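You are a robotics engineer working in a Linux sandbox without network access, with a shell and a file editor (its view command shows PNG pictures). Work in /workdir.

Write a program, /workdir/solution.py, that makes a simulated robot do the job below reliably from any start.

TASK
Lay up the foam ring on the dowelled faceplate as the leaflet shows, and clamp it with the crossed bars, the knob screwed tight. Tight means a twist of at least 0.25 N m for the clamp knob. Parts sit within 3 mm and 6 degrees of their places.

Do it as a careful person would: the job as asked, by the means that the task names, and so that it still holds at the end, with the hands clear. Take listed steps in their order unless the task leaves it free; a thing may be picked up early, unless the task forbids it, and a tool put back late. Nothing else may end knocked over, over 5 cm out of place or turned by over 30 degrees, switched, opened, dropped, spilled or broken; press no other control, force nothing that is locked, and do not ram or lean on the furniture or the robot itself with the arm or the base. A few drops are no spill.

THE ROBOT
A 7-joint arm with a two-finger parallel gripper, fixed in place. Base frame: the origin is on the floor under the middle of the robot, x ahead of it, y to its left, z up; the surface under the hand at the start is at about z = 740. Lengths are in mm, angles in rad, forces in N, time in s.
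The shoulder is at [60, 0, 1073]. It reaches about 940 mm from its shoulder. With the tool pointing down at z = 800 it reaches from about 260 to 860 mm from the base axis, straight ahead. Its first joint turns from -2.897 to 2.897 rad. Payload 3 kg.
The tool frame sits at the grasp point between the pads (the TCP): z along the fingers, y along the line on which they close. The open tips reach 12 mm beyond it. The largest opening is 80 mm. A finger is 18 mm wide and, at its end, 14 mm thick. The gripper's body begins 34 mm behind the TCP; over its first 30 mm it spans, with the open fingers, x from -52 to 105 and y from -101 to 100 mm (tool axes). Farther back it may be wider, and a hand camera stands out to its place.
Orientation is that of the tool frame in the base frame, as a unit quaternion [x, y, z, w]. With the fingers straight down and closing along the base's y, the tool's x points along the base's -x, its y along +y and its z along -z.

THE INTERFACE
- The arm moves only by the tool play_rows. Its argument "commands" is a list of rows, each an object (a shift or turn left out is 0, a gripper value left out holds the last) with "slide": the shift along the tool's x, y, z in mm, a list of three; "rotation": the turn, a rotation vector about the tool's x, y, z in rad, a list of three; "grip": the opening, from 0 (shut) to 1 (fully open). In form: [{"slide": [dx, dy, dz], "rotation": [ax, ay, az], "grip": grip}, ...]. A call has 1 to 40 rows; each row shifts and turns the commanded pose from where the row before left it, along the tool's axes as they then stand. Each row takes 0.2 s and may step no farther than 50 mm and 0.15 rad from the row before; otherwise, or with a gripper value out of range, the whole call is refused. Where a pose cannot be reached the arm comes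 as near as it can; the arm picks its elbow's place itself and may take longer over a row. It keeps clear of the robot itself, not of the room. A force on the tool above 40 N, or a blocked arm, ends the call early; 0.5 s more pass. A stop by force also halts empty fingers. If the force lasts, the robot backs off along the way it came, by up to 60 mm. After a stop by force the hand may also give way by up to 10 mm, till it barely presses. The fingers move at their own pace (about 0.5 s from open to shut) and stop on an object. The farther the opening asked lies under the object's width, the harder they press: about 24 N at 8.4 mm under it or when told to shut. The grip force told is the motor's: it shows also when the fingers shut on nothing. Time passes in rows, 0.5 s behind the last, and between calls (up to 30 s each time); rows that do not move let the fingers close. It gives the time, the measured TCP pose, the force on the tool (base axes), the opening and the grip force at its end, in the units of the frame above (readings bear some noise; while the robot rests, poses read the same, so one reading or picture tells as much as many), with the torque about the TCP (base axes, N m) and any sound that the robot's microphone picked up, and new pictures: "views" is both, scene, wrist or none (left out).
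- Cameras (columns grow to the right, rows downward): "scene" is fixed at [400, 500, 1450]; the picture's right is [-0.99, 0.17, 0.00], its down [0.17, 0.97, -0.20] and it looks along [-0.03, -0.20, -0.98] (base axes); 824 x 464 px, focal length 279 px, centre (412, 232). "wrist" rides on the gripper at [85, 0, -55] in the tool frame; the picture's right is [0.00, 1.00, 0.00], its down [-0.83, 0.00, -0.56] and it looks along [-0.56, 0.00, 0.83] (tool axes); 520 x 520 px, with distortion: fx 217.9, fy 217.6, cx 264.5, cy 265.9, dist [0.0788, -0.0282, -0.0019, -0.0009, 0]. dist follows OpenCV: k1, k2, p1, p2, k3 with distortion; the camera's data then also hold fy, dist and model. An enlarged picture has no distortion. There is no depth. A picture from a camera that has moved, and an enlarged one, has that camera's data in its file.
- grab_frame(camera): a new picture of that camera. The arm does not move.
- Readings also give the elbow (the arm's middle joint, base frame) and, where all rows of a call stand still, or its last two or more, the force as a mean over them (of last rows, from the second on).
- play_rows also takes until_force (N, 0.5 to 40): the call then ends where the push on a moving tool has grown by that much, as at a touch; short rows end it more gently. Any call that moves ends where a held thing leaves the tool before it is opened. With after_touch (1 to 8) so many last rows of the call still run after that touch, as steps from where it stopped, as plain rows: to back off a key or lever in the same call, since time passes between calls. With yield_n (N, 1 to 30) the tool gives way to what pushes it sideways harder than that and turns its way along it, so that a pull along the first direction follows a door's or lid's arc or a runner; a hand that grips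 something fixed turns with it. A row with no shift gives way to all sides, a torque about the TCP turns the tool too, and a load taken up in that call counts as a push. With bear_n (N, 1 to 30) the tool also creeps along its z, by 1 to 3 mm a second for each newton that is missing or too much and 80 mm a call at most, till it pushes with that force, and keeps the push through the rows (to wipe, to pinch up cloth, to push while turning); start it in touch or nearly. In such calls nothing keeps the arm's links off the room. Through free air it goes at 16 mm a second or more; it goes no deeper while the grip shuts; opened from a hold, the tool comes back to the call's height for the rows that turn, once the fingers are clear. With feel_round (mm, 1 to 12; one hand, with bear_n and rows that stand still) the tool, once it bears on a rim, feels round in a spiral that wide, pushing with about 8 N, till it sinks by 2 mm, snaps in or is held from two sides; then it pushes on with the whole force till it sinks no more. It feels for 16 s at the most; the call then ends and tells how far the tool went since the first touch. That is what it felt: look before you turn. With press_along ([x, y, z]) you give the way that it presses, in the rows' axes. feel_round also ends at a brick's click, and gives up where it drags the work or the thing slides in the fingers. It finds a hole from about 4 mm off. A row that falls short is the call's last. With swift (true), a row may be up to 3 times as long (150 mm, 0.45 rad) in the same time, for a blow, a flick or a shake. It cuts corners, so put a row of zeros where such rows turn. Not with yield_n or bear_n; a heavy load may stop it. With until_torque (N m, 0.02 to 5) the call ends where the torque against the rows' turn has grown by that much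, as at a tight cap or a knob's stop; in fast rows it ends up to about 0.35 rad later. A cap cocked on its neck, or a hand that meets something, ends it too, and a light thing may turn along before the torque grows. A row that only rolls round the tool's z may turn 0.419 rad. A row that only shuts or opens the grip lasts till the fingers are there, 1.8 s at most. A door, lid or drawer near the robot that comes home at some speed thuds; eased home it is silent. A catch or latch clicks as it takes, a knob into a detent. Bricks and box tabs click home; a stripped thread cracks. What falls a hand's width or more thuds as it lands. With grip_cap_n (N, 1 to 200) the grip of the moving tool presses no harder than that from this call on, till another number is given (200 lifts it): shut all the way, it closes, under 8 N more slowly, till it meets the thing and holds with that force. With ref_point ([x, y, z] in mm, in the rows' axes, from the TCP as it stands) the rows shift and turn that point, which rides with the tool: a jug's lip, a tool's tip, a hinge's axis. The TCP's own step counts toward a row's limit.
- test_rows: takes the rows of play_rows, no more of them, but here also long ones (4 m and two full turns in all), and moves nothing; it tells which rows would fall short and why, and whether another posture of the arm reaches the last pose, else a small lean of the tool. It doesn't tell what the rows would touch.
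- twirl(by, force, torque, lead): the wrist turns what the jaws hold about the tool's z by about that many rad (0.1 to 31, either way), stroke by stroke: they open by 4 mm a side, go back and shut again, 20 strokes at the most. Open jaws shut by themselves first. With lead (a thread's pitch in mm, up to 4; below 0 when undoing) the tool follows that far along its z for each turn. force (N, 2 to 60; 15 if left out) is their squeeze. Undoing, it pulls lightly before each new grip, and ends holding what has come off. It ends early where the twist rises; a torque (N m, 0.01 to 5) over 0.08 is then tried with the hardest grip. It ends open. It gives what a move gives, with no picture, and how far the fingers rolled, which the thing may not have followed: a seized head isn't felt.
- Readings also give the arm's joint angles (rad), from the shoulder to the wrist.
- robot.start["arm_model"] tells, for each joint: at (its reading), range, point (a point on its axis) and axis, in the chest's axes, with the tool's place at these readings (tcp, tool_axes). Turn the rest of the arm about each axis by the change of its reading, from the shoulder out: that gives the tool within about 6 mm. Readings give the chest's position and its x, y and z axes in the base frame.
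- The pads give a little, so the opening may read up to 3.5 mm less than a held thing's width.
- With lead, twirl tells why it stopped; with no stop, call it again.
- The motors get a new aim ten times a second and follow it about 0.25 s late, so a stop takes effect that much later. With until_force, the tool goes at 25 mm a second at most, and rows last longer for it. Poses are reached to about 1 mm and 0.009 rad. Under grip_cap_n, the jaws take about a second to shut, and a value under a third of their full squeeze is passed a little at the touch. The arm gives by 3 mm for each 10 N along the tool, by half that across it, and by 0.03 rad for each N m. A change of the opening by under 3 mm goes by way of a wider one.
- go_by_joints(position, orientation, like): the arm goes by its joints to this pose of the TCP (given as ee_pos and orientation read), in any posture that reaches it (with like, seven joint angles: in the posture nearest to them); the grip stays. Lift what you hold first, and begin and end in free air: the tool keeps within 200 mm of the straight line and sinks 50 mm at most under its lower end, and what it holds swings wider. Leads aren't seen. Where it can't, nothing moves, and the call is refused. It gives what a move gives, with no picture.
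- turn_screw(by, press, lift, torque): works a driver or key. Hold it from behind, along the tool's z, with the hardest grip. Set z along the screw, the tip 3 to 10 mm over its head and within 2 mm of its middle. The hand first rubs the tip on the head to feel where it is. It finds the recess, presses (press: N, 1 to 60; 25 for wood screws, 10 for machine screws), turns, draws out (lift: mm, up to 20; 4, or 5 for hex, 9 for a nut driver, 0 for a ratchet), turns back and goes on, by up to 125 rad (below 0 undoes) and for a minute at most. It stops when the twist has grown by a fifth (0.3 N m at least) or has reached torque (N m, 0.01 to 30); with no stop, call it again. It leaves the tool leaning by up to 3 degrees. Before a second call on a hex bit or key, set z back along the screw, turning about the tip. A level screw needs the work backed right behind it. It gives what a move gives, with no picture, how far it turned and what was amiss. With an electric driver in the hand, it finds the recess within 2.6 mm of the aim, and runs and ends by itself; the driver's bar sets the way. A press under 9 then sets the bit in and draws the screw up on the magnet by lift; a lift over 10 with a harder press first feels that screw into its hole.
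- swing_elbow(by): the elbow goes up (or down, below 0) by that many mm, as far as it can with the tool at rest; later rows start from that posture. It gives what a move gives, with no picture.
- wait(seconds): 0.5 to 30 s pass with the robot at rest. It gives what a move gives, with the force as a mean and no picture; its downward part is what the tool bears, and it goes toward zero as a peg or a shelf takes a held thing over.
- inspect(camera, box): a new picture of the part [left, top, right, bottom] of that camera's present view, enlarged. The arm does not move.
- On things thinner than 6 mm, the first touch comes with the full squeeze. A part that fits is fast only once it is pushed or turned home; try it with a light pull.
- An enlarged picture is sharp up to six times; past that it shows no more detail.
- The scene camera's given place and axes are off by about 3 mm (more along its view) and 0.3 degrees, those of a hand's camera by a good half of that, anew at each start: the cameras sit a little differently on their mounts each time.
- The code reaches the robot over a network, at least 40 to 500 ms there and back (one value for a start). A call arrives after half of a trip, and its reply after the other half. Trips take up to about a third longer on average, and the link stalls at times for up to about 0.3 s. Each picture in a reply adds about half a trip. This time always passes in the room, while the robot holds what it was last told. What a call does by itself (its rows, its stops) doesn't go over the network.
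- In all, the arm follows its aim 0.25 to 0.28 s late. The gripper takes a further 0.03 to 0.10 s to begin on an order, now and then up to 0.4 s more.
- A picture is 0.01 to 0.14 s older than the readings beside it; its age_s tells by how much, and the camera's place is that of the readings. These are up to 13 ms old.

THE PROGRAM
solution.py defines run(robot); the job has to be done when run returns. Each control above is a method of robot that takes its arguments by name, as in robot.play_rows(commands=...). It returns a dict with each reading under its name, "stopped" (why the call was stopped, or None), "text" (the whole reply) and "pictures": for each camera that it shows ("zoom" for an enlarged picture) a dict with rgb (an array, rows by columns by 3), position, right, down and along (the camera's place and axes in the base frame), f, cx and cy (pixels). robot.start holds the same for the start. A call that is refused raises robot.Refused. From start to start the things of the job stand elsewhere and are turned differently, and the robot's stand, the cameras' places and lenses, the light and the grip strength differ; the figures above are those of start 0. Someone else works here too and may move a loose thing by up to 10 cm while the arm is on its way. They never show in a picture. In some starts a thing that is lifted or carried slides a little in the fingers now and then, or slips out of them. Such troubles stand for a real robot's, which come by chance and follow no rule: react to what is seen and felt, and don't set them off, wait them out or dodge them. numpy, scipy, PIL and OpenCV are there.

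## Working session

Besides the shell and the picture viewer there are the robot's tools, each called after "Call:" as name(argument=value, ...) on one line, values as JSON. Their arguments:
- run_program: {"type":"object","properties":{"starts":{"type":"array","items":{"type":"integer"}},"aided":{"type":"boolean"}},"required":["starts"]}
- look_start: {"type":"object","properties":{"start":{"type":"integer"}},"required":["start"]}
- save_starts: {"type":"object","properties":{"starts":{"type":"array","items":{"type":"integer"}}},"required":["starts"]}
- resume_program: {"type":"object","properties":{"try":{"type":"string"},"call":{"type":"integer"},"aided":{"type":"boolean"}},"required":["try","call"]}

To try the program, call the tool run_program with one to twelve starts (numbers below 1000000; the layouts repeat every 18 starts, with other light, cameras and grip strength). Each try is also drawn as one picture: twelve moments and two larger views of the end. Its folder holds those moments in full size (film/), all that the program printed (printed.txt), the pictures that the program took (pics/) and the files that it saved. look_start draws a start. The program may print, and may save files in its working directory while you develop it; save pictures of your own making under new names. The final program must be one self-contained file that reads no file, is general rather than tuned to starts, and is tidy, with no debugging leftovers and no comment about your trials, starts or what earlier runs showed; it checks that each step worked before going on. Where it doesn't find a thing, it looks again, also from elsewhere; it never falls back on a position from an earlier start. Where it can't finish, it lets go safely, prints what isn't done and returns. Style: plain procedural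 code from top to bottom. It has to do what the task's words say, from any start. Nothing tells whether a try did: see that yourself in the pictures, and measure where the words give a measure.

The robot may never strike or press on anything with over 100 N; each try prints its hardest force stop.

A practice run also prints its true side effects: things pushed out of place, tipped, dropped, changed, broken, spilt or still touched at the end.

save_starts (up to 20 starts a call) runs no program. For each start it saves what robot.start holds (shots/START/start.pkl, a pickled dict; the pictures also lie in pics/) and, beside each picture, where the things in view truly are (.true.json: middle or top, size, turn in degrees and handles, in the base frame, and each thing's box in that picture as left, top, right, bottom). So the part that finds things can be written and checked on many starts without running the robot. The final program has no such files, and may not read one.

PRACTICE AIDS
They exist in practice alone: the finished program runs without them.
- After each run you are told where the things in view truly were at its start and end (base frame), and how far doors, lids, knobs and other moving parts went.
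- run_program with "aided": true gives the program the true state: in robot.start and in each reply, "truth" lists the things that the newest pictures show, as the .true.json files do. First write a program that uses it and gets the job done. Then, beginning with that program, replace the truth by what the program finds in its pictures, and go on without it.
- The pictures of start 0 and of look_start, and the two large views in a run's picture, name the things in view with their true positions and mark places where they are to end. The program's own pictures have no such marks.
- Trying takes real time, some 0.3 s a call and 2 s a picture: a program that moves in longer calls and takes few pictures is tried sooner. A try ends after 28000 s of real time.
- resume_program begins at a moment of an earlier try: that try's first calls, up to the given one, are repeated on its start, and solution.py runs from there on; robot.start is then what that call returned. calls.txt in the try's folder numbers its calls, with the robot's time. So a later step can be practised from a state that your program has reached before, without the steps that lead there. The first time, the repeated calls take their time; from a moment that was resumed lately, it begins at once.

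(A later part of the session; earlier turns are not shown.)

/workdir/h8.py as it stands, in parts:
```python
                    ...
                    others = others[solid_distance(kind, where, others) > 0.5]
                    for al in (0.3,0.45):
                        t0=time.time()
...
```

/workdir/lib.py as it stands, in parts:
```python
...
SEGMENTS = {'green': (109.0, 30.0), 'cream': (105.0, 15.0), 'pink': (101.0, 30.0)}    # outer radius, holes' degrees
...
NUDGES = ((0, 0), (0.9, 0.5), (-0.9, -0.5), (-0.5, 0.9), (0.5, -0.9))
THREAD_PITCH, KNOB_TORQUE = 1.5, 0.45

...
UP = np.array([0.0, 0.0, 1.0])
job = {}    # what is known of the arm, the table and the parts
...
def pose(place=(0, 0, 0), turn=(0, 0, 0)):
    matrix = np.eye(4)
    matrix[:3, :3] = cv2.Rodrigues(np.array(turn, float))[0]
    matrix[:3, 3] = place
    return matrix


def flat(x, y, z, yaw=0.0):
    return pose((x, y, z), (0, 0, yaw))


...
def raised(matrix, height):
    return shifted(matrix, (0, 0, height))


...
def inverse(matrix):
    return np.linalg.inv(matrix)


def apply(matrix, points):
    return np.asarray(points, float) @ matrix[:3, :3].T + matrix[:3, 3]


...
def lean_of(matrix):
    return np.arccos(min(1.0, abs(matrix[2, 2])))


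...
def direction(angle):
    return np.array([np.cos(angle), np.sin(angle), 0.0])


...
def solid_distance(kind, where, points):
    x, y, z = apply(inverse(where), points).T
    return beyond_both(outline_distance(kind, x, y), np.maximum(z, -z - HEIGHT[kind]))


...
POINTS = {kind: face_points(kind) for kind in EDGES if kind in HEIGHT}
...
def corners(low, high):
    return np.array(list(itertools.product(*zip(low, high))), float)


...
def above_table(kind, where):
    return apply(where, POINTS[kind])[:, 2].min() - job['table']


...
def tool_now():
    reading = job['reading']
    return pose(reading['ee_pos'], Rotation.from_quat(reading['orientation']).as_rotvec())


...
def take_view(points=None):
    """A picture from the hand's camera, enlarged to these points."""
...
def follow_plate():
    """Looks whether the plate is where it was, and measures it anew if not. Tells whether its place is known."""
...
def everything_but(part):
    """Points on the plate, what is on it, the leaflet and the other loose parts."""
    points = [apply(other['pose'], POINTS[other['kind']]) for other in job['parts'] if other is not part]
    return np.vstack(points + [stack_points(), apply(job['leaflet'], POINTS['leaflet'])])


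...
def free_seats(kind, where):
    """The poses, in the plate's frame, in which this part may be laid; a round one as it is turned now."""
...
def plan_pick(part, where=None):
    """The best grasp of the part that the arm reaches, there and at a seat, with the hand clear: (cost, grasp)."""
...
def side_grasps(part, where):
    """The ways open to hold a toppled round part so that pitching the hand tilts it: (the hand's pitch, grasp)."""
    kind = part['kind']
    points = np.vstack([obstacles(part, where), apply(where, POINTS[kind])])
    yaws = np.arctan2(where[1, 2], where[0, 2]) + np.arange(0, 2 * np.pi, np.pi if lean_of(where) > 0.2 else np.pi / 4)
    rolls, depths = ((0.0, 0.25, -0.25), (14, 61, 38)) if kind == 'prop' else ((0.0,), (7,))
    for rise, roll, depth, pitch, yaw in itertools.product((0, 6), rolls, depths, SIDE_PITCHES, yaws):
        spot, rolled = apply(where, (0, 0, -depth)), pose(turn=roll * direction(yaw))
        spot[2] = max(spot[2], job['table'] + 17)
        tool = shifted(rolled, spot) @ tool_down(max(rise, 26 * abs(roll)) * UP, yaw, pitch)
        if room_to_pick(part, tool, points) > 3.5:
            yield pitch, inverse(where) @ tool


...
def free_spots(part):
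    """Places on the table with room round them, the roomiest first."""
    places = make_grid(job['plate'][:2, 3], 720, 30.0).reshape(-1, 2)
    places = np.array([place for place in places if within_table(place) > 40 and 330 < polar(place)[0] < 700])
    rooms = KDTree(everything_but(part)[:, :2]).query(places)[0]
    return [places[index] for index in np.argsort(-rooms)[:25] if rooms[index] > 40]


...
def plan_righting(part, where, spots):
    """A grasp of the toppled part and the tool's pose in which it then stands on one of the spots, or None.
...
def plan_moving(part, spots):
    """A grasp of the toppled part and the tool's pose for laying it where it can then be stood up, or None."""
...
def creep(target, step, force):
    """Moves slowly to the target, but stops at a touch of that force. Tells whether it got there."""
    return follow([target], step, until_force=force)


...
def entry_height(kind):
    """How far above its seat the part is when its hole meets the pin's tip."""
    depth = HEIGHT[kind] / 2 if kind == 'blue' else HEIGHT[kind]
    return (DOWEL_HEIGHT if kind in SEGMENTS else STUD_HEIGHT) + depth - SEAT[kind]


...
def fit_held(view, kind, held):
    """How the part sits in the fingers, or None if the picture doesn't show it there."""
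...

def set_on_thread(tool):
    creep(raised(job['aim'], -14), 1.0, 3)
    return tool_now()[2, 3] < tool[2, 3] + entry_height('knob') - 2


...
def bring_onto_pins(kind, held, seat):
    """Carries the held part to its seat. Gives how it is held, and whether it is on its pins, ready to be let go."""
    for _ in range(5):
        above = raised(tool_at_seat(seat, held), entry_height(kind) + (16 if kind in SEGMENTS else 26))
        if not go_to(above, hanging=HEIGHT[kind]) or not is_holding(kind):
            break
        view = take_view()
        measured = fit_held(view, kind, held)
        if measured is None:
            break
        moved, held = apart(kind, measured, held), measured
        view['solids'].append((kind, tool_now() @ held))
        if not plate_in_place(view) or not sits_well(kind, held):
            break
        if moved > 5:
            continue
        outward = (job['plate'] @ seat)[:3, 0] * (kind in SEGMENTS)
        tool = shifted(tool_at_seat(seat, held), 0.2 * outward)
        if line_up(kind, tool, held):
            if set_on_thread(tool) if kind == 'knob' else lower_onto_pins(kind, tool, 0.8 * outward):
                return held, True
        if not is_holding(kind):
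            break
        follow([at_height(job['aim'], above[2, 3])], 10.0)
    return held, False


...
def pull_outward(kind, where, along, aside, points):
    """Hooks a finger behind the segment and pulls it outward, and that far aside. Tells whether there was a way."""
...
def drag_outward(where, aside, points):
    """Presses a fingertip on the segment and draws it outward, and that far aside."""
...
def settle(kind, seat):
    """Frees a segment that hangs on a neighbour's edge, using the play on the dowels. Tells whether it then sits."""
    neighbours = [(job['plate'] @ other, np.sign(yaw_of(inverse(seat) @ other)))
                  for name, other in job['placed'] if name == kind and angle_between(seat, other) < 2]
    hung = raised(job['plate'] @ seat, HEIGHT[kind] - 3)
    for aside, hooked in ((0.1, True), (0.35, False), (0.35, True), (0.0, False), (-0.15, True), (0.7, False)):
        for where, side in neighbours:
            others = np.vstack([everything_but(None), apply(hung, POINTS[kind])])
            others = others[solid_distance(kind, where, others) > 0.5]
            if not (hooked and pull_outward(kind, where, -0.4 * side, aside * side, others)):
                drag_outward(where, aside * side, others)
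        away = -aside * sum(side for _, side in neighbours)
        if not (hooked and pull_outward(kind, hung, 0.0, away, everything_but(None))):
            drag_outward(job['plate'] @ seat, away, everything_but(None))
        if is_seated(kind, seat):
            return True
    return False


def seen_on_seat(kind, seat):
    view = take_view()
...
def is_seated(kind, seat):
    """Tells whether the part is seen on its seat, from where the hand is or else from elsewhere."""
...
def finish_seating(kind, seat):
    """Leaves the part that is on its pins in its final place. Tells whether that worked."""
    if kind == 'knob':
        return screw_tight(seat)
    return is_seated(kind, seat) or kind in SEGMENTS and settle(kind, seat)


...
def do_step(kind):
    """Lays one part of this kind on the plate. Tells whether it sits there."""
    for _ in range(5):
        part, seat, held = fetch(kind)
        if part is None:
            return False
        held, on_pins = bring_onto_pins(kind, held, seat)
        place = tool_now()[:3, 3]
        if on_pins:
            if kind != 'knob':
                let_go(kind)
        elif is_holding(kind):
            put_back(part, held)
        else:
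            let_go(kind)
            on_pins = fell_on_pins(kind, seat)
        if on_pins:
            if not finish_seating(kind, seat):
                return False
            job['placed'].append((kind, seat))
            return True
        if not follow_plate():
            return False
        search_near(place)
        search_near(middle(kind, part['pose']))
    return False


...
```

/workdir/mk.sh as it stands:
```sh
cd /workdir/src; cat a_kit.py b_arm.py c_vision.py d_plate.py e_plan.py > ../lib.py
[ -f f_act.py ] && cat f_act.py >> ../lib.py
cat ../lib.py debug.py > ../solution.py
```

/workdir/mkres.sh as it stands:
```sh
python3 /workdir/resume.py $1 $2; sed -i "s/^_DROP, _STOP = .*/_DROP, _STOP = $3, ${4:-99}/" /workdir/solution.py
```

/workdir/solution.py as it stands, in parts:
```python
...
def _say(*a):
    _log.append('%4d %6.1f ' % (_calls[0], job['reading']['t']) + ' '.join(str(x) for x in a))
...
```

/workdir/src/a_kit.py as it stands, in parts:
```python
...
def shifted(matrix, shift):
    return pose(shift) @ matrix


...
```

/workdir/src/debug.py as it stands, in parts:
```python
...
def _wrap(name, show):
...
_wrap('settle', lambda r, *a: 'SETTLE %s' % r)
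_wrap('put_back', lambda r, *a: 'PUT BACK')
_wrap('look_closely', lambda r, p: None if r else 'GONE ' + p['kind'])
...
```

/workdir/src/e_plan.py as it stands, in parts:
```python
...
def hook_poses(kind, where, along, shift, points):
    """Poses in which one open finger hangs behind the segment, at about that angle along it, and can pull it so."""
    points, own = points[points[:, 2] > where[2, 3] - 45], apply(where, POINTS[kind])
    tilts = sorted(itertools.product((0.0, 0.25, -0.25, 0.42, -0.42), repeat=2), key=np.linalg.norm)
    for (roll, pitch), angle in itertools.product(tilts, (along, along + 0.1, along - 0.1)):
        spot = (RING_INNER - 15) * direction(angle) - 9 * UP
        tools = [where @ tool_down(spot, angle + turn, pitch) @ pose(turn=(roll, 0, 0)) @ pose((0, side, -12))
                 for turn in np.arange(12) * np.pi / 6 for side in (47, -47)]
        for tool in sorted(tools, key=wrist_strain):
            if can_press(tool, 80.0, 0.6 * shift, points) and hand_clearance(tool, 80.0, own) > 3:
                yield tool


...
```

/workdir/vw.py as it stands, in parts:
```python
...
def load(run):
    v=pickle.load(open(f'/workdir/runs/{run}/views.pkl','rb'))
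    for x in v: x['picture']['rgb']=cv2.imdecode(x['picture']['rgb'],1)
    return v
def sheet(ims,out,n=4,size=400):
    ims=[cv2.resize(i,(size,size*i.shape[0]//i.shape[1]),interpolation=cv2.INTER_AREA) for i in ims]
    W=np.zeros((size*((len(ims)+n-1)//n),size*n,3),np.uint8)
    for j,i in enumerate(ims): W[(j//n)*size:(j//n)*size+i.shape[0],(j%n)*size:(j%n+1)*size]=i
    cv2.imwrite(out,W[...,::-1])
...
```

Call:
run_program(starts=[133,134,135,136])

```text
start 133: the program ran to its end; ended at 855 s after 456 calls; force stops 0; side effects: none; picture: runs/045_start133/film.png
truly, at the start (base frame, mm): green foam segment middle [326.0, 443.0, 752.0], turned 3.0 degrees; green foam segment middle [592.0, 545.0, 752.0], turned -16.0 degrees; green foam segment middle [363.0, -106.0, 752.0], turned 174.0 degrees; green foam segment middle [536.0, 78.0, 752.0], turned 173.0 degrees; cream foam segment middle [343.0, 530.0, 752.0], turned -1.0 degrees; cream foam segment middle [533.0, 694.0, 752.0], turned -10.0 degrees; cream foam segment middle [329.0, 77.0, 752.0], turned 180.0 degrees; cream foam segment middle [553.0, -12.0, 752.0], turned -177.0 degrees; pink foam segment middle [335.0, 643.0, 752.0], turned -30.0 degrees; pink foam segment middle [519.0, 440.0, 752.0], turned -7.0 degrees; pink foam segment middle [310.0, -9.0, 752.0], turned 2.0 degrees; pink foam segment middle [560.0, -134.0, 752.0], turned -160.0 degrees; centre prop middle [578.0, 233.0, 777.0], turned 5.0 degrees; plain clamp bar middle [360.0, 793.0, 750.0], turned -174.0 degrees; blue clamp bar middle [400.0, -248.0, 750.0], turned -10.0 degrees; thick washer middle [575.0, 299.0, 745.0], turned 86.0 degrees
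truly, at the end (base frame, mm): green foam segment middle [366.0, 205.0, 774.0], turned 135.0 degrees; green foam segment middle [366.0, 315.0, 774.0], turned 45.0 degrees; green foam segment middle [475.0, 314.0, 774.0], turned -45.0 degrees; green foam segment middle [475.0, 205.0, 774.0], turned -135.0 degrees; cream foam segment middle [345.0, 260.0, 799.0], turned 92.0 degrees; cream foam segment middle [420.0, 184.0, 799.0], turned 180.0 degrees; cream foam segment middle [495.0, 260.0, 799.0], turned -92.0 degrees; cream foam segment middle [420.0, 335.0, 799.0], turned 0.0 degrees; pink foam segment middle [472.0, 312.0, 824.0], turned -45.0 degrees; pink foam segment middle [368.0, 311.0, 824.0], turned 45.0 degrees; pink foam segment middle [368.0, 208.0, 824.0], turned 136.0 degrees; pink foam segment middle [471.0, 208.0, 824.0], turned -134.0 degrees; centre prop middle [419.0, 260.0, 799.0], turned 52.0 degrees; plain clamp bar middle [360.0, 793.0, 750.0], turned -174.0 degrees; blue clamp bar middle [400.0, -248.0, 750.0], turned -10.0 degrees; thick washer middle [575.0, 299.0, 745.0], turned 86.0 degrees
Not done: plain, blue, washer, knob
cpu 51 views 77 placed 13

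start 134: the program ran to its end; ended at 993 s after 505 calls; force stops 0; side effects: none; picture: runs/045_start134/film.png
truly, at the start (base frame, mm): green foam segment middle [366.0, 483.0, 752.0], turned -3.0 degrees; green foam segment middle [560.0, 585.0, 752.0], turned 4.0 degrees; green foam segment middle [312.0, -139.0, 752.0], turned 114.0 degrees; green foam segment middle [514.0, 126.0, 752.0], turned 175.0 degrees; cream foam segment middle [350.0, 580.0, 752.0], turned 2.0 degrees; cream foam segment middle [570.0, 680.0, 752.0], turned 2.0 degrees; cream foam segment middle [325.0, 126.0, 752.0], turned -177.0 degrees; cream foam segment middle [553.0, 31.0, 752.0], turned -177.0 degrees; pink foam segment middle [346.0, 668.0, 752.0], turned -3.0 degrees; pink foam segment middle [551.0, 486.0, 752.0], turned 4.0 degrees; pink foam segment middle [325.0, 17.0, 752.0], turned -170.0 degrees; pink foam segment middle [581.0, -60.0, 752.0], turned -172.0 degrees; centre prop middle [590.0, 333.0, 777.0], turned -64.0 degrees; plain clamp bar middle [454.0, 788.0, 750.0], turned -13.0 degrees; blue clamp bar middle [460.0, -213.0, 750.0], turned -64.0 degrees; thick washer middle [640.0, 128.0, 745.0], turned 84.0 degrees
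truly, at the end (base frame, mm): green foam segment middle [366.0, 256.0, 774.0], turned 135.0 degrees; green foam segment middle [365.0, 364.0, 774.0], turned 45.0 degrees; green foam segment middle [475.0, 255.0, 774.0], turned -134.0 degrees; green foam segment middle [474.0, 365.0, 774.0], turned -45.0 degrees; cream foam segment middle [421.0, 384.0, 799.0], turned -1.0 degrees; cream foam segment middle [495.0, 310.0, 799.0], turned -90.0 degrees; cream foam segment middle [345.0, 310.0, 799.0], turned 89.0 degrees; cream foam segment middle [421.0, 235.0, 799.0], turned 180.0 degrees; pink foam segment middle [369.0, 258.0, 824.0], turned 135.0 degrees; pink foam segment middle [368.0, 362.0, 824.0], turned 44.0 degrees; pink foam segment middle [472.0, 258.0, 824.0], turned -135.0 degrees; pink foam segment middle [472.0, 362.0, 824.0], turned -45.0 degrees; centre prop middle [420.0, 309.0, 799.0], turned -108.0 degrees; plain clamp bar middle [454.0, 788.0, 750.0], turned -13.0 degrees; blue clamp bar middle [460.0, -213.0, 750.0], turned -64.0 degrees; thick washer middle [640.0, 128.0, 745.0], turned 84.0 degrees
Not done: plain, blue, washer, knob
cpu 132 views 84 placed 13

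start 135: the program ran to its end; ended at 711 s after 400 calls; force stops 0; side effects: none; picture: runs/045_start135/film.png
truly, at the start (base frame, mm): green foam segment middle [327.0, 391.0, 752.0], turned 53.0 degrees; green foam segment middle [391.0, 578.0, 752.0], turned 43.0 degrees; green foam segment middle [736.0, -31.0, 752.0], turned -145.0 degrees; green foam segment middle [718.0, 251.0, 752.0], turned -136.0 degrees; cream foam segment middle [252.0, 468.0, 752.0], turned 51.0 degrees; cream foam segment middle [375.0, 685.0, 752.0], turned -132.0 degrees; cream foam segment middle [584.0, 139.0, 752.0], turned -136.0 degrees; cream foam segment middle [793.0, 189.0, 752.0], turned -128.0 degrees; pink foam segment middle [92.0, 666.0, 752.0], turned -165.0 degrees; pink foam segment middle [463.0, 517.0, 752.0], turned 57.0 degrees; pink foam segment middle [657.0, 75.0, 752.0], turned -132.0 degrees; pink foam segment middle [870.0, 107.0, 752.0], turned -115.0 degrees; centre prop middle [636.0, 472.0, 777.0], turned -124.0 degrees; plain clamp bar middle [222.0, 636.0, 750.0], turned 42.0 degrees; blue clamp bar middle [920.0, -38.0, 750.0], turned 73.0 degrees; thick washer middle [553.0, 583.0, 745.0], turned 36.0 degrees
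truly, at the end (base frame, mm): green foam segment middle [424.0, 304.0, 774.0], turned 90.0 degrees; green foam segment middle [580.0, 304.0, 774.0], turned -90.0 degrees; green foam segment middle [502.0, 227.0, 774.0], turned -180.0 degrees; green foam segment middle [501.0, 381.0, 774.0], turned 0.0 degrees; cream foam segment middle [449.0, 357.0, 799.0], turned 43.0 degrees; cream foam segment middle [449.0, 251.0, 799.0], turned 135.0 degrees; cream foam segment middle [555.0, 251.0, 799.0], turned -133.0 degrees; cream foam segment middle [555.0, 358.0, 799.0], turned -45.0 degrees; pink foam segment middle [429.0, 304.0, 824.0], turned 90.0 degrees; pink foam segment middle [501.0, 377.0, 824.0], turned 0.0 degrees; pink foam segment middle [502.0, 231.0, 824.0], turned 179.0 degrees; pink foam segment middle [576.0, 304.0, 824.0], turned -90.0 degrees; centre prop middle [502.0, 303.0, 799.0], turned -37.0 degrees; plain clamp bar middle [222.0, 636.0, 750.0], turned 42.0 degrees; blue clamp bar middle [920.0, -38.0, 750.0], turned 73.0 degrees; thick washer middle [553.0, 583.0, 745.0], turned 36.0 degrees
Not done: plain, blue, washer, knob
cpu 69 views 68 placed 13

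start 136: the program ran to its end; ended at 1282 s after 587 calls; force stops 0; side effects: none; picture: runs/045_start136/film.png
truly, at the start (base frame, mm): green foam segment middle [248.0, 460.0, 752.0], turned 47.0 degrees; green foam segment middle [321.0, 648.0, 752.0], turned 43.0 degrees; green foam segment middle [654.0, 53.0, 752.0], turned -124.0 degrees; green foam segment middle [671.0, 348.0, 752.0], turned 52.0 degrees; cream foam segment middle [158.0, 532.0, 752.0], turned 41.0 degrees; cream foam segment middle [266.0, 714.0, 752.0], turned 43.0 degrees; cream foam segment middle [547.0, 222.0, 752.0], turned -135.0 degrees; cream foam segment middle [742.0, 269.0, 752.0], turned -131.0 degrees; pink foam segment middle [21.0, 606.0, 752.0], turned -49.0 degrees; pink foam segment middle [370.0, 576.0, 752.0], turned 49.0 degrees; pink foam segment middle [571.0, 136.0, 752.0], turned -134.0 degrees; pink foam segment middle [746.0, -45.0, 752.0], turned 62.0 degrees; centre prop middle [413.0, 722.0, 777.0], turned 83.0 degrees; plain clamp bar middle [93.0, 740.0, 750.0], turned 95.0 degrees; blue clamp bar middle [880.0, 138.0, 750.0], turned -5.0 degrees; thick washer middle [534.0, 561.0, 745.0], turned 37.0 degrees
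truly, at the end (base frame, mm): green foam segment middle [354.0, 375.0, 774.0], turned 90.0 degrees; green foam segment middle [509.0, 375.0, 774.0], turned -90.0 degrees; green foam segment middle [432.0, 297.0, 774.0], turned 180.0 degrees; green foam segment middle [431.0, 451.0, 774.0], turned 1.0 degrees; cream foam segment middle [378.0, 428.0, 799.0], turned 45.0 degrees; cream foam segment middle [379.0, 321.0, 799.0], turned 134.0 degrees; cream foam segment middle [485.0, 428.0, 799.0], turned -45.0 degrees; cream foam segment middle [485.0, 321.0, 799.0], turned -136.0 degrees; pink foam segment middle [431.0, 301.0, 824.0], turned 180.0 degrees; pink foam segment middle [431.0, 448.0, 824.0], turned 0.0 degrees; pink foam segment middle [505.0, 374.0, 824.0], turned -89.0 degrees; pink foam segment middle [358.0, 375.0, 824.0], turned 89.0 degrees; centre prop middle [433.0, 375.0, 799.0], turned 174.0 degrees; plain clamp bar middle [93.0, 740.0, 750.0], turned 95.0 degrees; blue clamp bar middle [880.0, 138.0, 750.0], turned -5.0 degrees; thick washer middle [534.0, 561.0, 745.0], turned 37.0 degrees
Not done: plain, blue, washer, knob
cpu 78 views 96 placed 13
```

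```bash
cd /workdir; for r in runs/045*; do echo == $r; grep -E "PULL|DRAG|NOT SEATED|SETTLE|SHORT|HEARD|PUT BACK|FELL|lower_onto_pins False" $r/log.txt | grep -vE "aside -?0.55" | cut -c1-150; done
```

```text
== runs/045_start133
  93  168.8 is_seated NOT SEATED
  93  168.8 pull_outward PULL False z 786 aside 0.10
  98  196.2 drag_outward DRAG aside 0.10
 105  213.0 pull_outward PULL True z 808 aside -0.10
 106  213.0 settle SETTLE True
 241  433.8 is_seated NOT SEATED
 247  450.3 pull_outward PULL True z 811 aside 0.10
 254  465.9 pull_outward PULL True z 833 aside -0.10
 260  475.1 is_seated NOT SEATED
 265  494.9 drag_outward DRAG aside 0.35
 271  513.8 drag_outward DRAG aside -0.35
 272  513.8 settle SETTLE True
 311  591.3 is_seated NOT SEATED
 317  608.1 pull_outward PULL True z 811 aside -0.10
 324  625.2 pull_outward PULL True z 811 aside 0.10
 331  644.3 pull_outward PULL True z 833 aside -0.00
 332  644.3 settle SETTLE True
== runs/045_start134
 219  370.6 is_seated NOT SEATED
 225  385.9 pull_outward PULL True z 811 aside -0.10
 232  402.7 pull_outward PULL True z 811 aside 0.10
 239  421.2 pull_outward PULL True z 833 aside -0.00
 240  421.2 settle SETTLE True
 291  545.3 is_seated NOT SEATED
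 295  560.4 pull_outward PULL True z 811 aside 0.10
 302  577.0 pull_outward PULL True z 811 aside -0.10
 309  594.0 pull_outward PULL True z 833 aside -0.00
 315  603.3 is_seated NOT SEATED
 320  621.1 drag_outward DRAG aside 0.35
 326  638.9 drag_outward DRAG aside -0.35
 332  654.9 drag_outward DRAG aside -0.00
 338  663.9 is_seated NOT SEATED
 344  683.2 pull_outward PULL True z 811 aside 0.35
 351  701.0 pull_outward PULL True z 811 aside -0.35
 358  718.0 pull_outward PULL True z 833 aside -0.00
 364  727.2 is_seated NOT SEATED
 369  744.7 drag_outward DRAG aside 0.00
 375  762.6 drag_outward DRAG aside -0.00
 381  781.0 drag_outward DRAG aside -0.00
 382  781.0 settle SETTLE True
== runs/045_start135
 255  427.0 is_seated NOT SEATED
 261  447.3 pull_outward PULL True z 812 aside 0.10
 268  463.1 pull_outward PULL True z 812 aside -0.10
 275  482.2 pull_outward PULL True z 834 aside -0.00
 276  482.2 settle SETTLE True
== runs/045_start136
 174  320.7 follow SHORT z 933.9 err [-1.29 -0.55 -0.1 ] rot [ 1.18  2.57 -0.01] F [0.3, -1.4, 0.6] | stopped in row 4: the held thing left the tool; 
 179  328.3 fell_on_pins FELL False
 248  473.5 is_seated NOT SEATED
 254  494.6 pull_outward PULL True z 811 aside 0.10
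 261  513.5 pull_outward PULL True z 833 aside -0.10
 267  523.6 is_seated NOT SEATED
 272  543.9 drag_outward DRAG aside 0.35
 278  564.5 drag_outward DRAG aside -0.35
 279  564.5 settle SETTLE True
 318  644.5 is_seated NOT SEATED
 324  663.5 pull_outward PULL True z 811 aside -0.10
 331  679.8 pull_outward PULL True z 811 aside 0.10
 338  698.8 pull_outward PULL True z 833 aside -0.00
 344  709.8 is_seated NOT SEATED
 349  727.6 drag_outward DRAG aside -0.35
 355  746.4 drag_outward DRAG aside 0.35
 361  763.8 drag_outward DRAG aside -0.00
 367  774.1 is_seated NOT SEATED
 373  793.0 pull_outward PULL True z 811 aside -0.35
 380  811.0 pull_outward PULL True z 811 aside 0.35
 387  830.8 pull_outward PULL True z 833 aside -0.00
 393  842.0 is_seated NOT SEATED
 398  860.0 drag_outward DRAG aside -0.00
 404  879.0 drag_outward DRAG aside 0.00
 410  896.5 drag_outward DRAG aside -0.00
 416  906.9 is_seated NOT SEATED
 422  925.5 pull_outward PULL True z 811 aside 0.15
 429  942.8 pull_outward PULL True z 811 aside -0.15
 436  962.2 pull_outward PULL True z 833 aside 0.00
 442  973.4 is_seated NOT SEATED
 447  991.5 drag_outward DRAG aside -0.70
 453 1010.4 drag_outward DRAG aside 0.70
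 459 1030.3 drag_outward DRAG aside -0.00
 460 1030.3 settle SETTLE True
```

```bash
cd /workdir; python3 - <<'EOF'
s=open('src/e_plan.py').read()
s=s.replace("(along, along + 0.1, along - 0.1)","(along, 0.8 * along)")
s=s.replace("for turn in np.arange(12) * np.pi / 6 for side in (47, -47)]","for turn in np.arange(24) * np.pi / 12 for side in (47, -47)]")
open('src/e_plan.py','w').write(s)
s=open('h8.py').read().replace("(0.3,0.45)","(0.22,0.4)")
open('h8.py','w').write(s)
EOF
sh mk.sh; timeout 550 python3 h8.py 0 7 12; ls runs/039_start133; cat runs/039_start133/printed.txt; tail -22 runs/039_start133/calls.txt; ls runs/039_start133/pics | tail -8; grep -h twirl runs/038_start120/log.txt | cut -c1-400
```

```text
(('cream', 0.22, '(0.42, 0.18)'), 1)
(('cream', 0.22, '(0.42, 0.22)'), 18)
(('cream', 0.22, 'None'), 5)
(('cream', 0.4, '(0.0, 0.4)'), 18)
(('cream', 0.4, '(0.25, 0.4)'), 6)
(('pink', 0.22, '(0.0, 0.22)'), 24)
(('pink', 0.4, '(0.0, 0.4)'), 24)
{('cream', 0.22): 10.353268146514893, ('cream', 0.4): 1.8569529056549072, ('pink', 0.22): 0.06912374496459961, ('pink', 0.4): 0.07659077644348145}
calls.txt
film
film.png
pics
printed.txt
solution.py
Not done: knob
435 764.1 s play_rows
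436 764.3 s inspect
437 768.1 s play_rows
438 768.2 s inspect
439 770.1 s play_rows
440 772.1 s play_rows
441 773.4 s play_rows
442 774.9 s play_rows
443 775.0 s inspect
444 776.7 s play_rows
445 779.7 s play_rows
446 779.8 s inspect
447 781.9 s play_rows
448 782.9 s play_rows
449 783.7 s play_rows
450 786.5 s play_rows
451 811.6 s twirl
452 812.6 s play_rows
453 813.6 s play_rows
454 814.8 s play_rows
455 815.0 s inspect
456 816.1 s play_rows
485_zoom.json
485_zoom.png
490_zoom.json
490_zoom.png
493_zoom.json
493_zoom.png
503_zoom.json
503_zoom.png
 387  581.9 twirl {'by': 25, 'force': 15, 'torque': 0.45, 'lead': 1.5} {'stopped': None, 'ee_pos': [310.4, -419.8, 894.6], 'force': [0.0, 0.0, 0.1], 'ft_torque': [0.03, 0.0, 0.03], 'opening': 65.4, 'fingers rolled': 18.326, 'strokes': 7} 
 388  648.0 twirl {'by': 25, 'force': 15, 'torque': 0.45, 'lead': 1.5} {'stopped': None, 'ee_pos': [309.8, -420.1, 890.5], 'force': [-0.1, -0.3, -0.1], 'ft_torque': [0.02, -0.01, -0.02], 'opening': 64.3, 'fingers rolled': 16.406, 'strokes': 6} 
 389  711.6 twirl {'by': 25, 'force': 15, 'torque': 0.45, 'lead': 1.5} {'stopped': 'the twist at the wrist rose to the torque asked for', 'ee_pos': [309.2, -420.0, 890.3], 'force': [-0.4, 0.2, -0.5], 'ft_torque': [0.01, 0.0, 0.01], 'opening': 64.3, 'fingers rolled': 2.967, 'strokes': 3} 
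```

```bash
cd /workdir; for f in runs/0{33,35,36,37,38,40,41}*/log.txt; do grep -B3 -m1 "twirl" $f | grep -E "creep" | tail -2 | cut -c14-130 | tr '\n' '|'; echo " $(basename $(dirname $f))"; done | grep creep; ls runs/039_start133/pics | awk -F_ '$1>=436' | grep png | tr '\n' ' '
```

```text
440_zoom.png 442_zoom.png 448_zoom.png 451_zoom.png 463_zoom.png 465_zoom.png 471_zoom.png 474_zoom.png 483_zoom.png 485_zoom.png 490_zoom.png 493_zoom.png 503_zoom.png grep: runs/040*/log.txt: No such file or directory
```

```bash
cd /workdir; for f in runs/0{33,35,36,37,38}*/log.txt; do n=$(grep -n -m1 " twirl" $f | cut -d: -f1); [ -n "$n" ] && { echo -n "$(basename $(dirname $f)) "; head -$n $f | grep creep | tail -2 | awk '{printf "%s z=%s | ", $4, $6}';  grep " twirl" $f | sed -E "s/.*'ee_pos': \[[^,]*,[^,]*, ([0-9.]*)\].*'fingers rolled': ([0-9.]*).*/\1(\2)/" | tr '\n' ' '; echo; }; done; python3 - <<'EOF'
import cv2,vw
ims=[cv2.imread(f'/workdir/runs/039_start133/pics/{n}_zoom.png')[...,::-1].copy() for n in (442,448,451,463,465,471)]
vw.sheet(ims,'/workdir/pics/v.png',3,480)
EOF
```

```text
033_start109 True z=908.7 | False z=904.8 | 901.4(18.151) 897.6(15.708) 895.6(6.772) 
033_start110 True z=910.2 | False z=898.7 | 894.4(17.977) 890.6(15.708) 889.8(4.538) 
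033_start111 True z=910.4 | False z=899.9 | 895.6(17.977) 892.1(15.533) 889.9(6.929) 
033_start112 True z=908.9 | False z=898.5 | 894.7(18.151) 890.8(15.708) 889.5(4.189) 
033_start113 True z=909.2 | False z=899.1 | 895.6(18.151) 892.7(15.882) 892.1(4.52) 
033_start114 True z=909.2 | False z=902.3 | 900.2(18.5) 897.6(15.533) 896.1(7.208) 
033_start115 True z=908.8 | False z=897.9 | 895.8(18.85) 890.9(15.359) 889.0(4.328) 
036_start0 True z=908.5 | False z=898.6 | 894.7(18.029) 892.2(15.708) 891.4(4.102) 
036_start13 True z=910.0 | False z=899.5 | 894.6(18.326) 890.9(15.708) 889.6(4.067) 
036_start6 True z=907.9 | False z=901.4 | 898.7(18.151) 894.7(15.708) 893.4(6.929) 
038_start117 True z=909.2 | False z=899.6 | 896.0(17.977) 892.4(15.708) 891.1(4.52) 
038_start118 True z=908.3 | False z=902.1 | 897.7(17.977) 895.3(15.533) 893.7(7.487) 
038_start119 True z=907.1 | False z=897.6 | 894.4(17.977) 890.6(15.708) 889.4(4.538) 
038_start120 True z=908.6 | False z=899.1 | 894.6(18.326) 890.5(16.406) 890.3(2.967) 
038_start121 True z=908.4 | False z=904.2 | 899.8(17.977) 895.7(15.882) 894.3(5.76) 
038_start122 True z=907.5 | False z=897.8 | 893.5(17.802) 889.2(15.708) 887.9(4.782) 
038_start123 True z=907.5 | False z=901.7 | 899.5(12.13) 899.4(6.353) 898.6(16.424) 897.3(5.934) 
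038_start124 True z=907.9 | False z=898.8 | 894.4(18.675) 891.3(15.708) 892.9(8.727) 
038_start125 True z=910.4 | False z=899.5 | 894.4(18.151) 890.3(15.708) 889.5(4.084) 
```

View /workdir/pics/v.png

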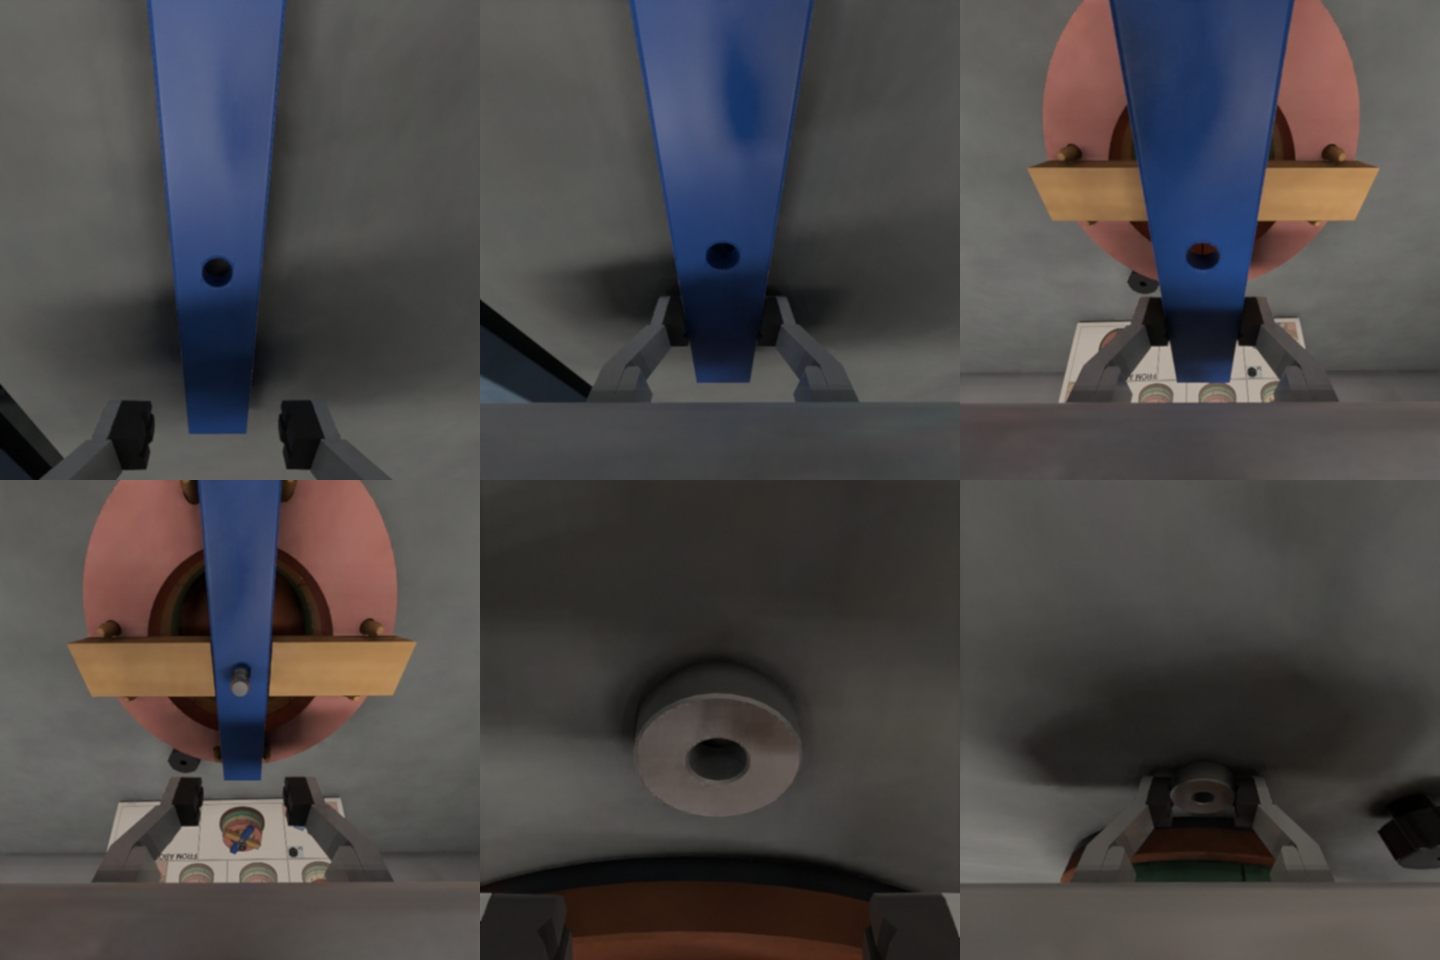

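```bash
cd /workdir; python3 - <<'EOF'
import cv2,vw,json
ims=[cv2.imread(f'/workdir/runs/039_start133/pics/{n}_zoom.png')[...,::-1].copy() for n in (483,485,490,493,503)]
vw.sheet(ims,'/workdir/pics/v.png',3,520)
for n in (485,490,493,503): print(n, json.load(open(f'/workdir/runs/039_start133/pics/{n}_zoom.json')))
EOF
```

```text
485 {'position': [624.9, 95.3, 857.9], 'right': [-0.9001, -0.4356, 0.0036], 'down': [-0.359, 0.7466, 0.5599], 'along': [-0.2465, 0.5028, -0.8285], 'f': 639.8, 'cx': 271.0, 'cy': 209.3, 'age_s': 0.054}
490 {'position': [616.0, 91.6, 816.4], 'right': [-0.9446, -0.3281, -0.003], 'down': [-0.2725, 0.7794, 0.564], 'along': [-0.1827, 0.5337, -0.8257], 'f': 214.9, 'cx': 264.6, 'cy': 264.6, 'age_s': 0.024}
493 {'position': [385.6, 181.6, 987.3], 'right': [-0.9034, 0.429, -0.0008], 'down': [0.3539, 0.7463, 0.5637], 'along': [0.2424, 0.5089, -0.826], 'f': 214.9, 'cx': 264.6, 'cy': 264.6, 'age_s': 0.026}
503 {'position': [463.2, 193.7, 1022.5], 'right': [-0.8279, -0.5604, -0.0256], 'down': [-0.474, 0.6742, 0.5663], 'along': [-0.3001, 0.481, -0.8238], 'f': 739.0, 'cx': 266.2, 'cy': 349.9, 'age_s': 0.039}
```

View /workdir/pics/v.png

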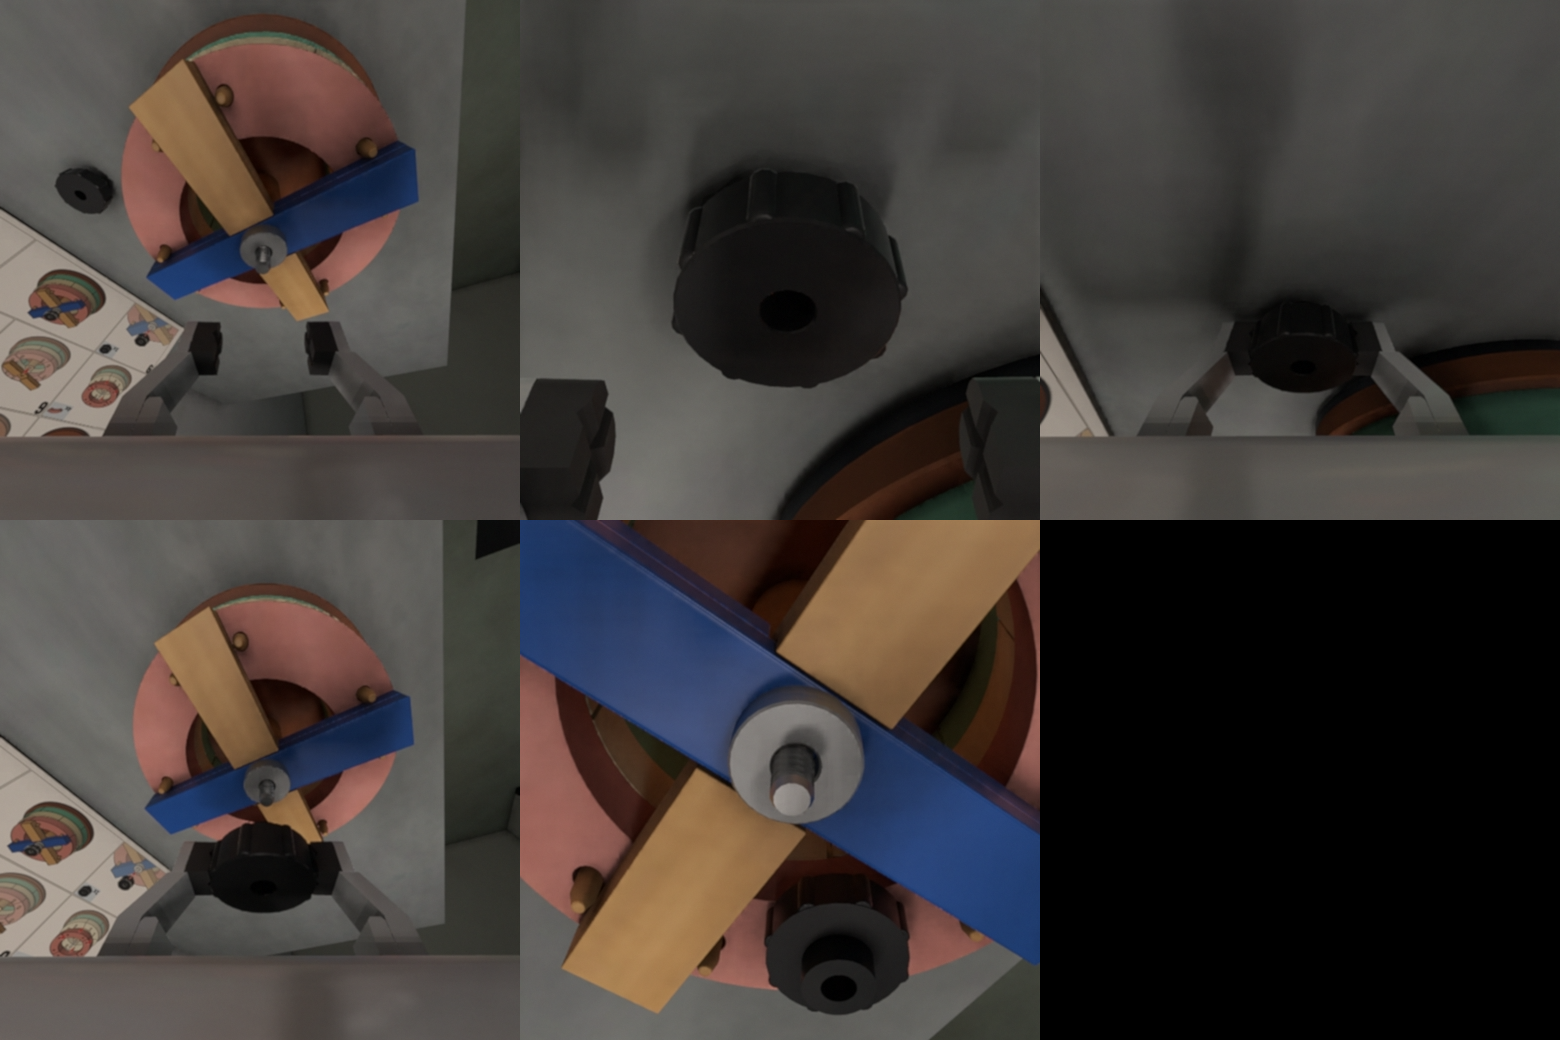

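```bash
cd /workdir; python3 - <<'EOF'
s=open('src/f_act.py').read()
s=s.replace('''def set_on_thread(tool):
    creep(raised(job['aim'], -14), 1.0, 3)
    return tool_now()[2, 3] < tool[2, 3] + entry_height('knob') - 2
''','''def set_on_thread(tool, held):
    """Lowers the held knob onto the stud. Tells whether it went over the tip and is still seen upright there."""
    creep(raised(job['aim'], -14), 1.0, 3)
    held = fit_held(take_view(), 'knob', held)
    if held is None or tool_now()[2, 3] > tool[2, 3] + entry_height('knob') - 2:
        return False
    where = inverse(job['plate']) @ tool_now() @ held
    return lean_of(where) < 0.08 and np.linalg.norm(where[:2, 3]) < 3.0
''')
s=s.replace("if set_on_thread(tool) if kind","if set_on_thread(tool, held) if kind")
s=s.replace('''        if on_pins:
            if not finish_seating(kind, seat):
                return False
            job['placed'].append((kind, seat))
            return True
        if not follow_plate():
            return False
''','''        if on_pins and finish_seating(kind, seat):
            job['placed'].append((kind, seat))
            return True
        if on_pins and seen_on_pins(kind, seat) or not follow_plate():
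            return False
''')
s=s.replace('fell_on_pins','seen_on_pins')
a=s.index("    for aside, hooked in (("); b=s.index("        if is_seated(kind, seat):\n            return True\n    return False\n\n\ndef seen_on_seat")
s=s[:a]+'''    for along, aside in 2 * FREEING_ROUNDS:
        for where, side in neighbours:
            others = np.vstack([everything_but(None), apply(hung, POINTS[kind])])
            others = others[solid_distance(kind, where, others) > 0.5]
            if not (along and pull_outward(kind, where, -along * side, aside * side, others)):
                drag_outward(where, aside * side, others)
        away = -aside * sum(side for _, side in neighbours)
        if not (along and pull_outward(kind, hung, 0.0, away, everything_but(None))):
            drag_outward(job['plate'] @ seat, away, everything_but(None))
'''+s[b:]
open('src/f_act.py','w').write(s)
s=open('src/a_kit.py').read()
s=s.replace("THREAD_PITCH, KNOB_TORQUE","""# Freeing a segment: how far toward the joint a neighbour is hooked (None: dragged), and how far aside it is drawn.
FREEING_ROUNDS = ((0.3, 0.15), (None, 0.35), (0.22, 0.0), (None, 0.7), (0.4, 0.3), (None, 0.0))
THREAD_PITCH, KNOB_TORQUE""",1)
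open('src/a_kit.py','w').write(s)
s=open('src/e_plan.py').read()
s=s.replace("spot[2] = max(spot[2], job['table'] + 17)","spot[2] = max(spot[2], job['table'] + max(0.0, above_table(kind, where)) + 17)")
open('src/e_plan.py','w').write(s)
s=open('src/debug.py').read().replace('fell_on_pins','seen_on_pins')
s=s.replace("_wrap('put_back'","_wrap('set_on_thread', lambda r, tool, held: 'THREAD %s depth %.1f' % (r, tool[2, 3] + entry_height('knob') - tool_now()[2, 3]))\n_wrap('put_back'")
open('src/debug.py','w').write(s)
s=open('h8.py').read().replace("(0.22,0.4)","(0.3,)")
open('h8.py','w').write(s)
EOF
sh mk.sh; timeout 500 python3 h8.py 0 7 12
cat > q2.py <<'EOF'
import pickle,sys,time,numpy as np
from lib import *
L=pickle.load(open('layouts.pkl','rb'))
for i in (7,0,12):
    plate,parts=L[i]
    job.update(table=740.,plate=plate,leaflet=plate@flat(285,0,-21),placed=[('prop',flat(0,0,75))],parts=[],mirages=[])
    for kind in SEGMENTS: job['placed']+=[(kind,s) for s in free_seats(kind,np.eye(4))]
    for kind in ('plain','blue','washer'): job['placed'].append((kind,free_seats(kind,np.eye(4))[0]))
    job['stretch']=cv2.convexHull(apply(plate,corners((-150,-550,0),(280,550,0)))[:,:2].astype(np.float32))
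    for a in (0.785,2.36,-0.785,-2.36):
        for name,where in (('upside',plate@pose(75*direction(a)+75*UP,(np.pi,0,0))),('upright',plate@pose(75*direction(a)+103*UP))):
            part=dict(kind='knob',pose=where,failures=0); job['parts']=[part]; t0=time.time()
            if name=='upright': r=plan_pick(part)[1] is not None
            else:
                sp=free_spots(part); r=(plan_righting(part,where,sp) is not None, plan_moving(part,sp) is not None)
            print(i,a,name,r,round(time.time()-t0,1),flush=True)
EOF
timeout 400 python3 q2.py
```

```text
(('cream', 0.3, '(0.42, 0.3)'), 18)
(('cream', 0.3, 'None'), 6)
(('pink', 0.3, '(0.0, 0.3)'), 24)
{('cream', 0.3): 10.285847187042236, ('pink', 0.3): 0.07001566886901855}
7 0.785 upside (False, False) 2.1
7 0.785 upright False 0.1
7 2.36 upside (False, False) 1.8
7 2.36 upright False 0.1
7 -0.785 upside (False, False) 1.5
7 -0.785 upright False 0.1
7 -2.36 upside (False, False) 1.1
7 -2.36 upright False 0.1
0 0.785 upside (False, False) 1.9
0 0.785 upright False 0.1
0 2.36 upside (False, False) 1.9
0 2.36 upright False 0.1
0 -0.785 upside (False, False) 1.4
0 -0.785 upright False 0.1
0 -2.36 upside (False, False) 1.4
0 -2.36 upright False 0.1
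12 0.785 upside (False, False) 1.5
12 0.785 upright False 0.1
12 2.36 upside (False, False) 1.9
12 2.36 upright False 0.1
12 -0.785 upside (False, False) 1.8
12 -0.785 upright False 0.1
12 -2.36 upside (False, False) 1.7
12 -2.36 upright False 0.1
```

```bash
cd /workdir; sed -i 's/^FREEING_ROUNDS = .*/FREEING_ROUNDS = ((0.22, 0.1), (None, 0.35), (0.4, 0.2), (None, 0.7), (0.22, -0.15), (None, 0.0))/' src/a_kit.py
cat > hook_knob.py <<'EOF'

_line_up = line_up
_OFFS = [(1.5, 0), (3.0, 0), (-5.5, 0), (0, 4.0), (8.0, 0), (0, 0)]
def line_up(kind, tool, held):
    if kind == 'knob' and _OFFS:
        o = _OFFS[0]
        tool = shifted(tool, tool[:3, :3] @ (*o, 0))
    return _line_up(kind, tool, held)
_set = set_on_thread
def set_on_thread(tool, held):
    r = _set(tool, held)
    o = _OFFS.pop(0) if _OFFS else None
    _say('OFFSET', o, r)
    return r and not _OFFS
EOF
sh mkres.sh 038_start120 16 "[]"; cat hook_knob.py >> solution.py
```

```text
resume at call 367 knob
```

Call:
resume_program(try="038_start120", call=367)

```text
start 120: the program ran to its end; ended at 969 s after 214 calls; force stops 1, the hardest at 42 N; side effects: none; picture: runs/046_start120/film.png
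truly, at the start (base frame, mm): green foam segment middle [488.0, -336.0, 752.0], turned -91.0 degrees; green foam segment middle [580.0, -532.0, 752.0], turned -88.0 degrees; green foam segment middle [-47.0, -354.0, 752.0], turned 90.0 degrees; green foam segment middle [136.0, -522.0, 752.0], turned 88.0 degrees; cream foam segment middle [593.0, -353.0, 752.0], turned -96.0 degrees; cream foam segment middle [662.0, -535.0, 752.0], turned -92.0 degrees; cream foam segment middle [129.0, -321.0, 752.0], turned 92.0 degrees; cream foam segment middle [40.0, -535.0, 752.0], turned 89.0 degrees; pink foam segment middle [825.0, -405.0, 752.0], turned -86.0 degrees; pink foam segment middle [496.0, -535.0, 752.0], turned -92.0 degrees; pink foam segment middle [41.0, -345.0, 752.0], turned 91.0 degrees; pink foam segment middle [-51.0, -576.0, 752.0], turned -77.0 degrees; centre prop middle [413.0, -650.0, 777.0], turned 174.0 degrees; plain clamp bar middle [743.0, -471.0, 750.0], turned -88.0 degrees; blue clamp bar middle [-200.0, -404.0, 750.0], turned -164.0 degrees; thick washer middle [397.0, -583.0, 745.0], turned 106.0 degrees
truly, at the end (base frame, mm): green foam segment middle [256.0, -365.0, 774.0], turned 45.0 degrees; green foam segment middle [256.0, -475.0, 774.0], turned 135.0 degrees; green foam segment middle [365.0, -474.0, 774.0], turned -135.0 degrees; green foam segment middle [364.0, -365.0, 774.0], turned -45.0 degrees; cream foam segment middle [385.0, -420.0, 799.0], turned -90.0 degrees; cream foam segment middle [310.0, -345.0, 799.0], turned 0.0 degrees; cream foam segment middle [310.0, -494.0, 799.0], turned -180.0 degrees; cream foam segment middle [235.0, -420.0, 799.0], turned 90.0 degrees; pink foam segment middle [258.0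, -472.0, 824.0], turned 135.0 degrees; pink foam segment middle [362.0, -368.0, 824.0], turned -44.0 degrees; pink foam segment middle [362.0, -472.0, 824.0], turned -135.0 degrees; pink foam segment middle [259.0, -369.0, 824.0], turned 45.0 degrees; centre prop middle [311.0, -420.0, 799.0], turned -97.0 degrees; plain clamp bar middle [309.0, -419.0, 847.0], turned 180.0 degrees; blue clamp bar middle [329.0, -408.0, 864.0], turned 105.0 degrees; thick washer middle [397.0, -583.0, 745.0], turned 106.0 degrees
Not done: knob
cpu 122 views 47 placed 16
```

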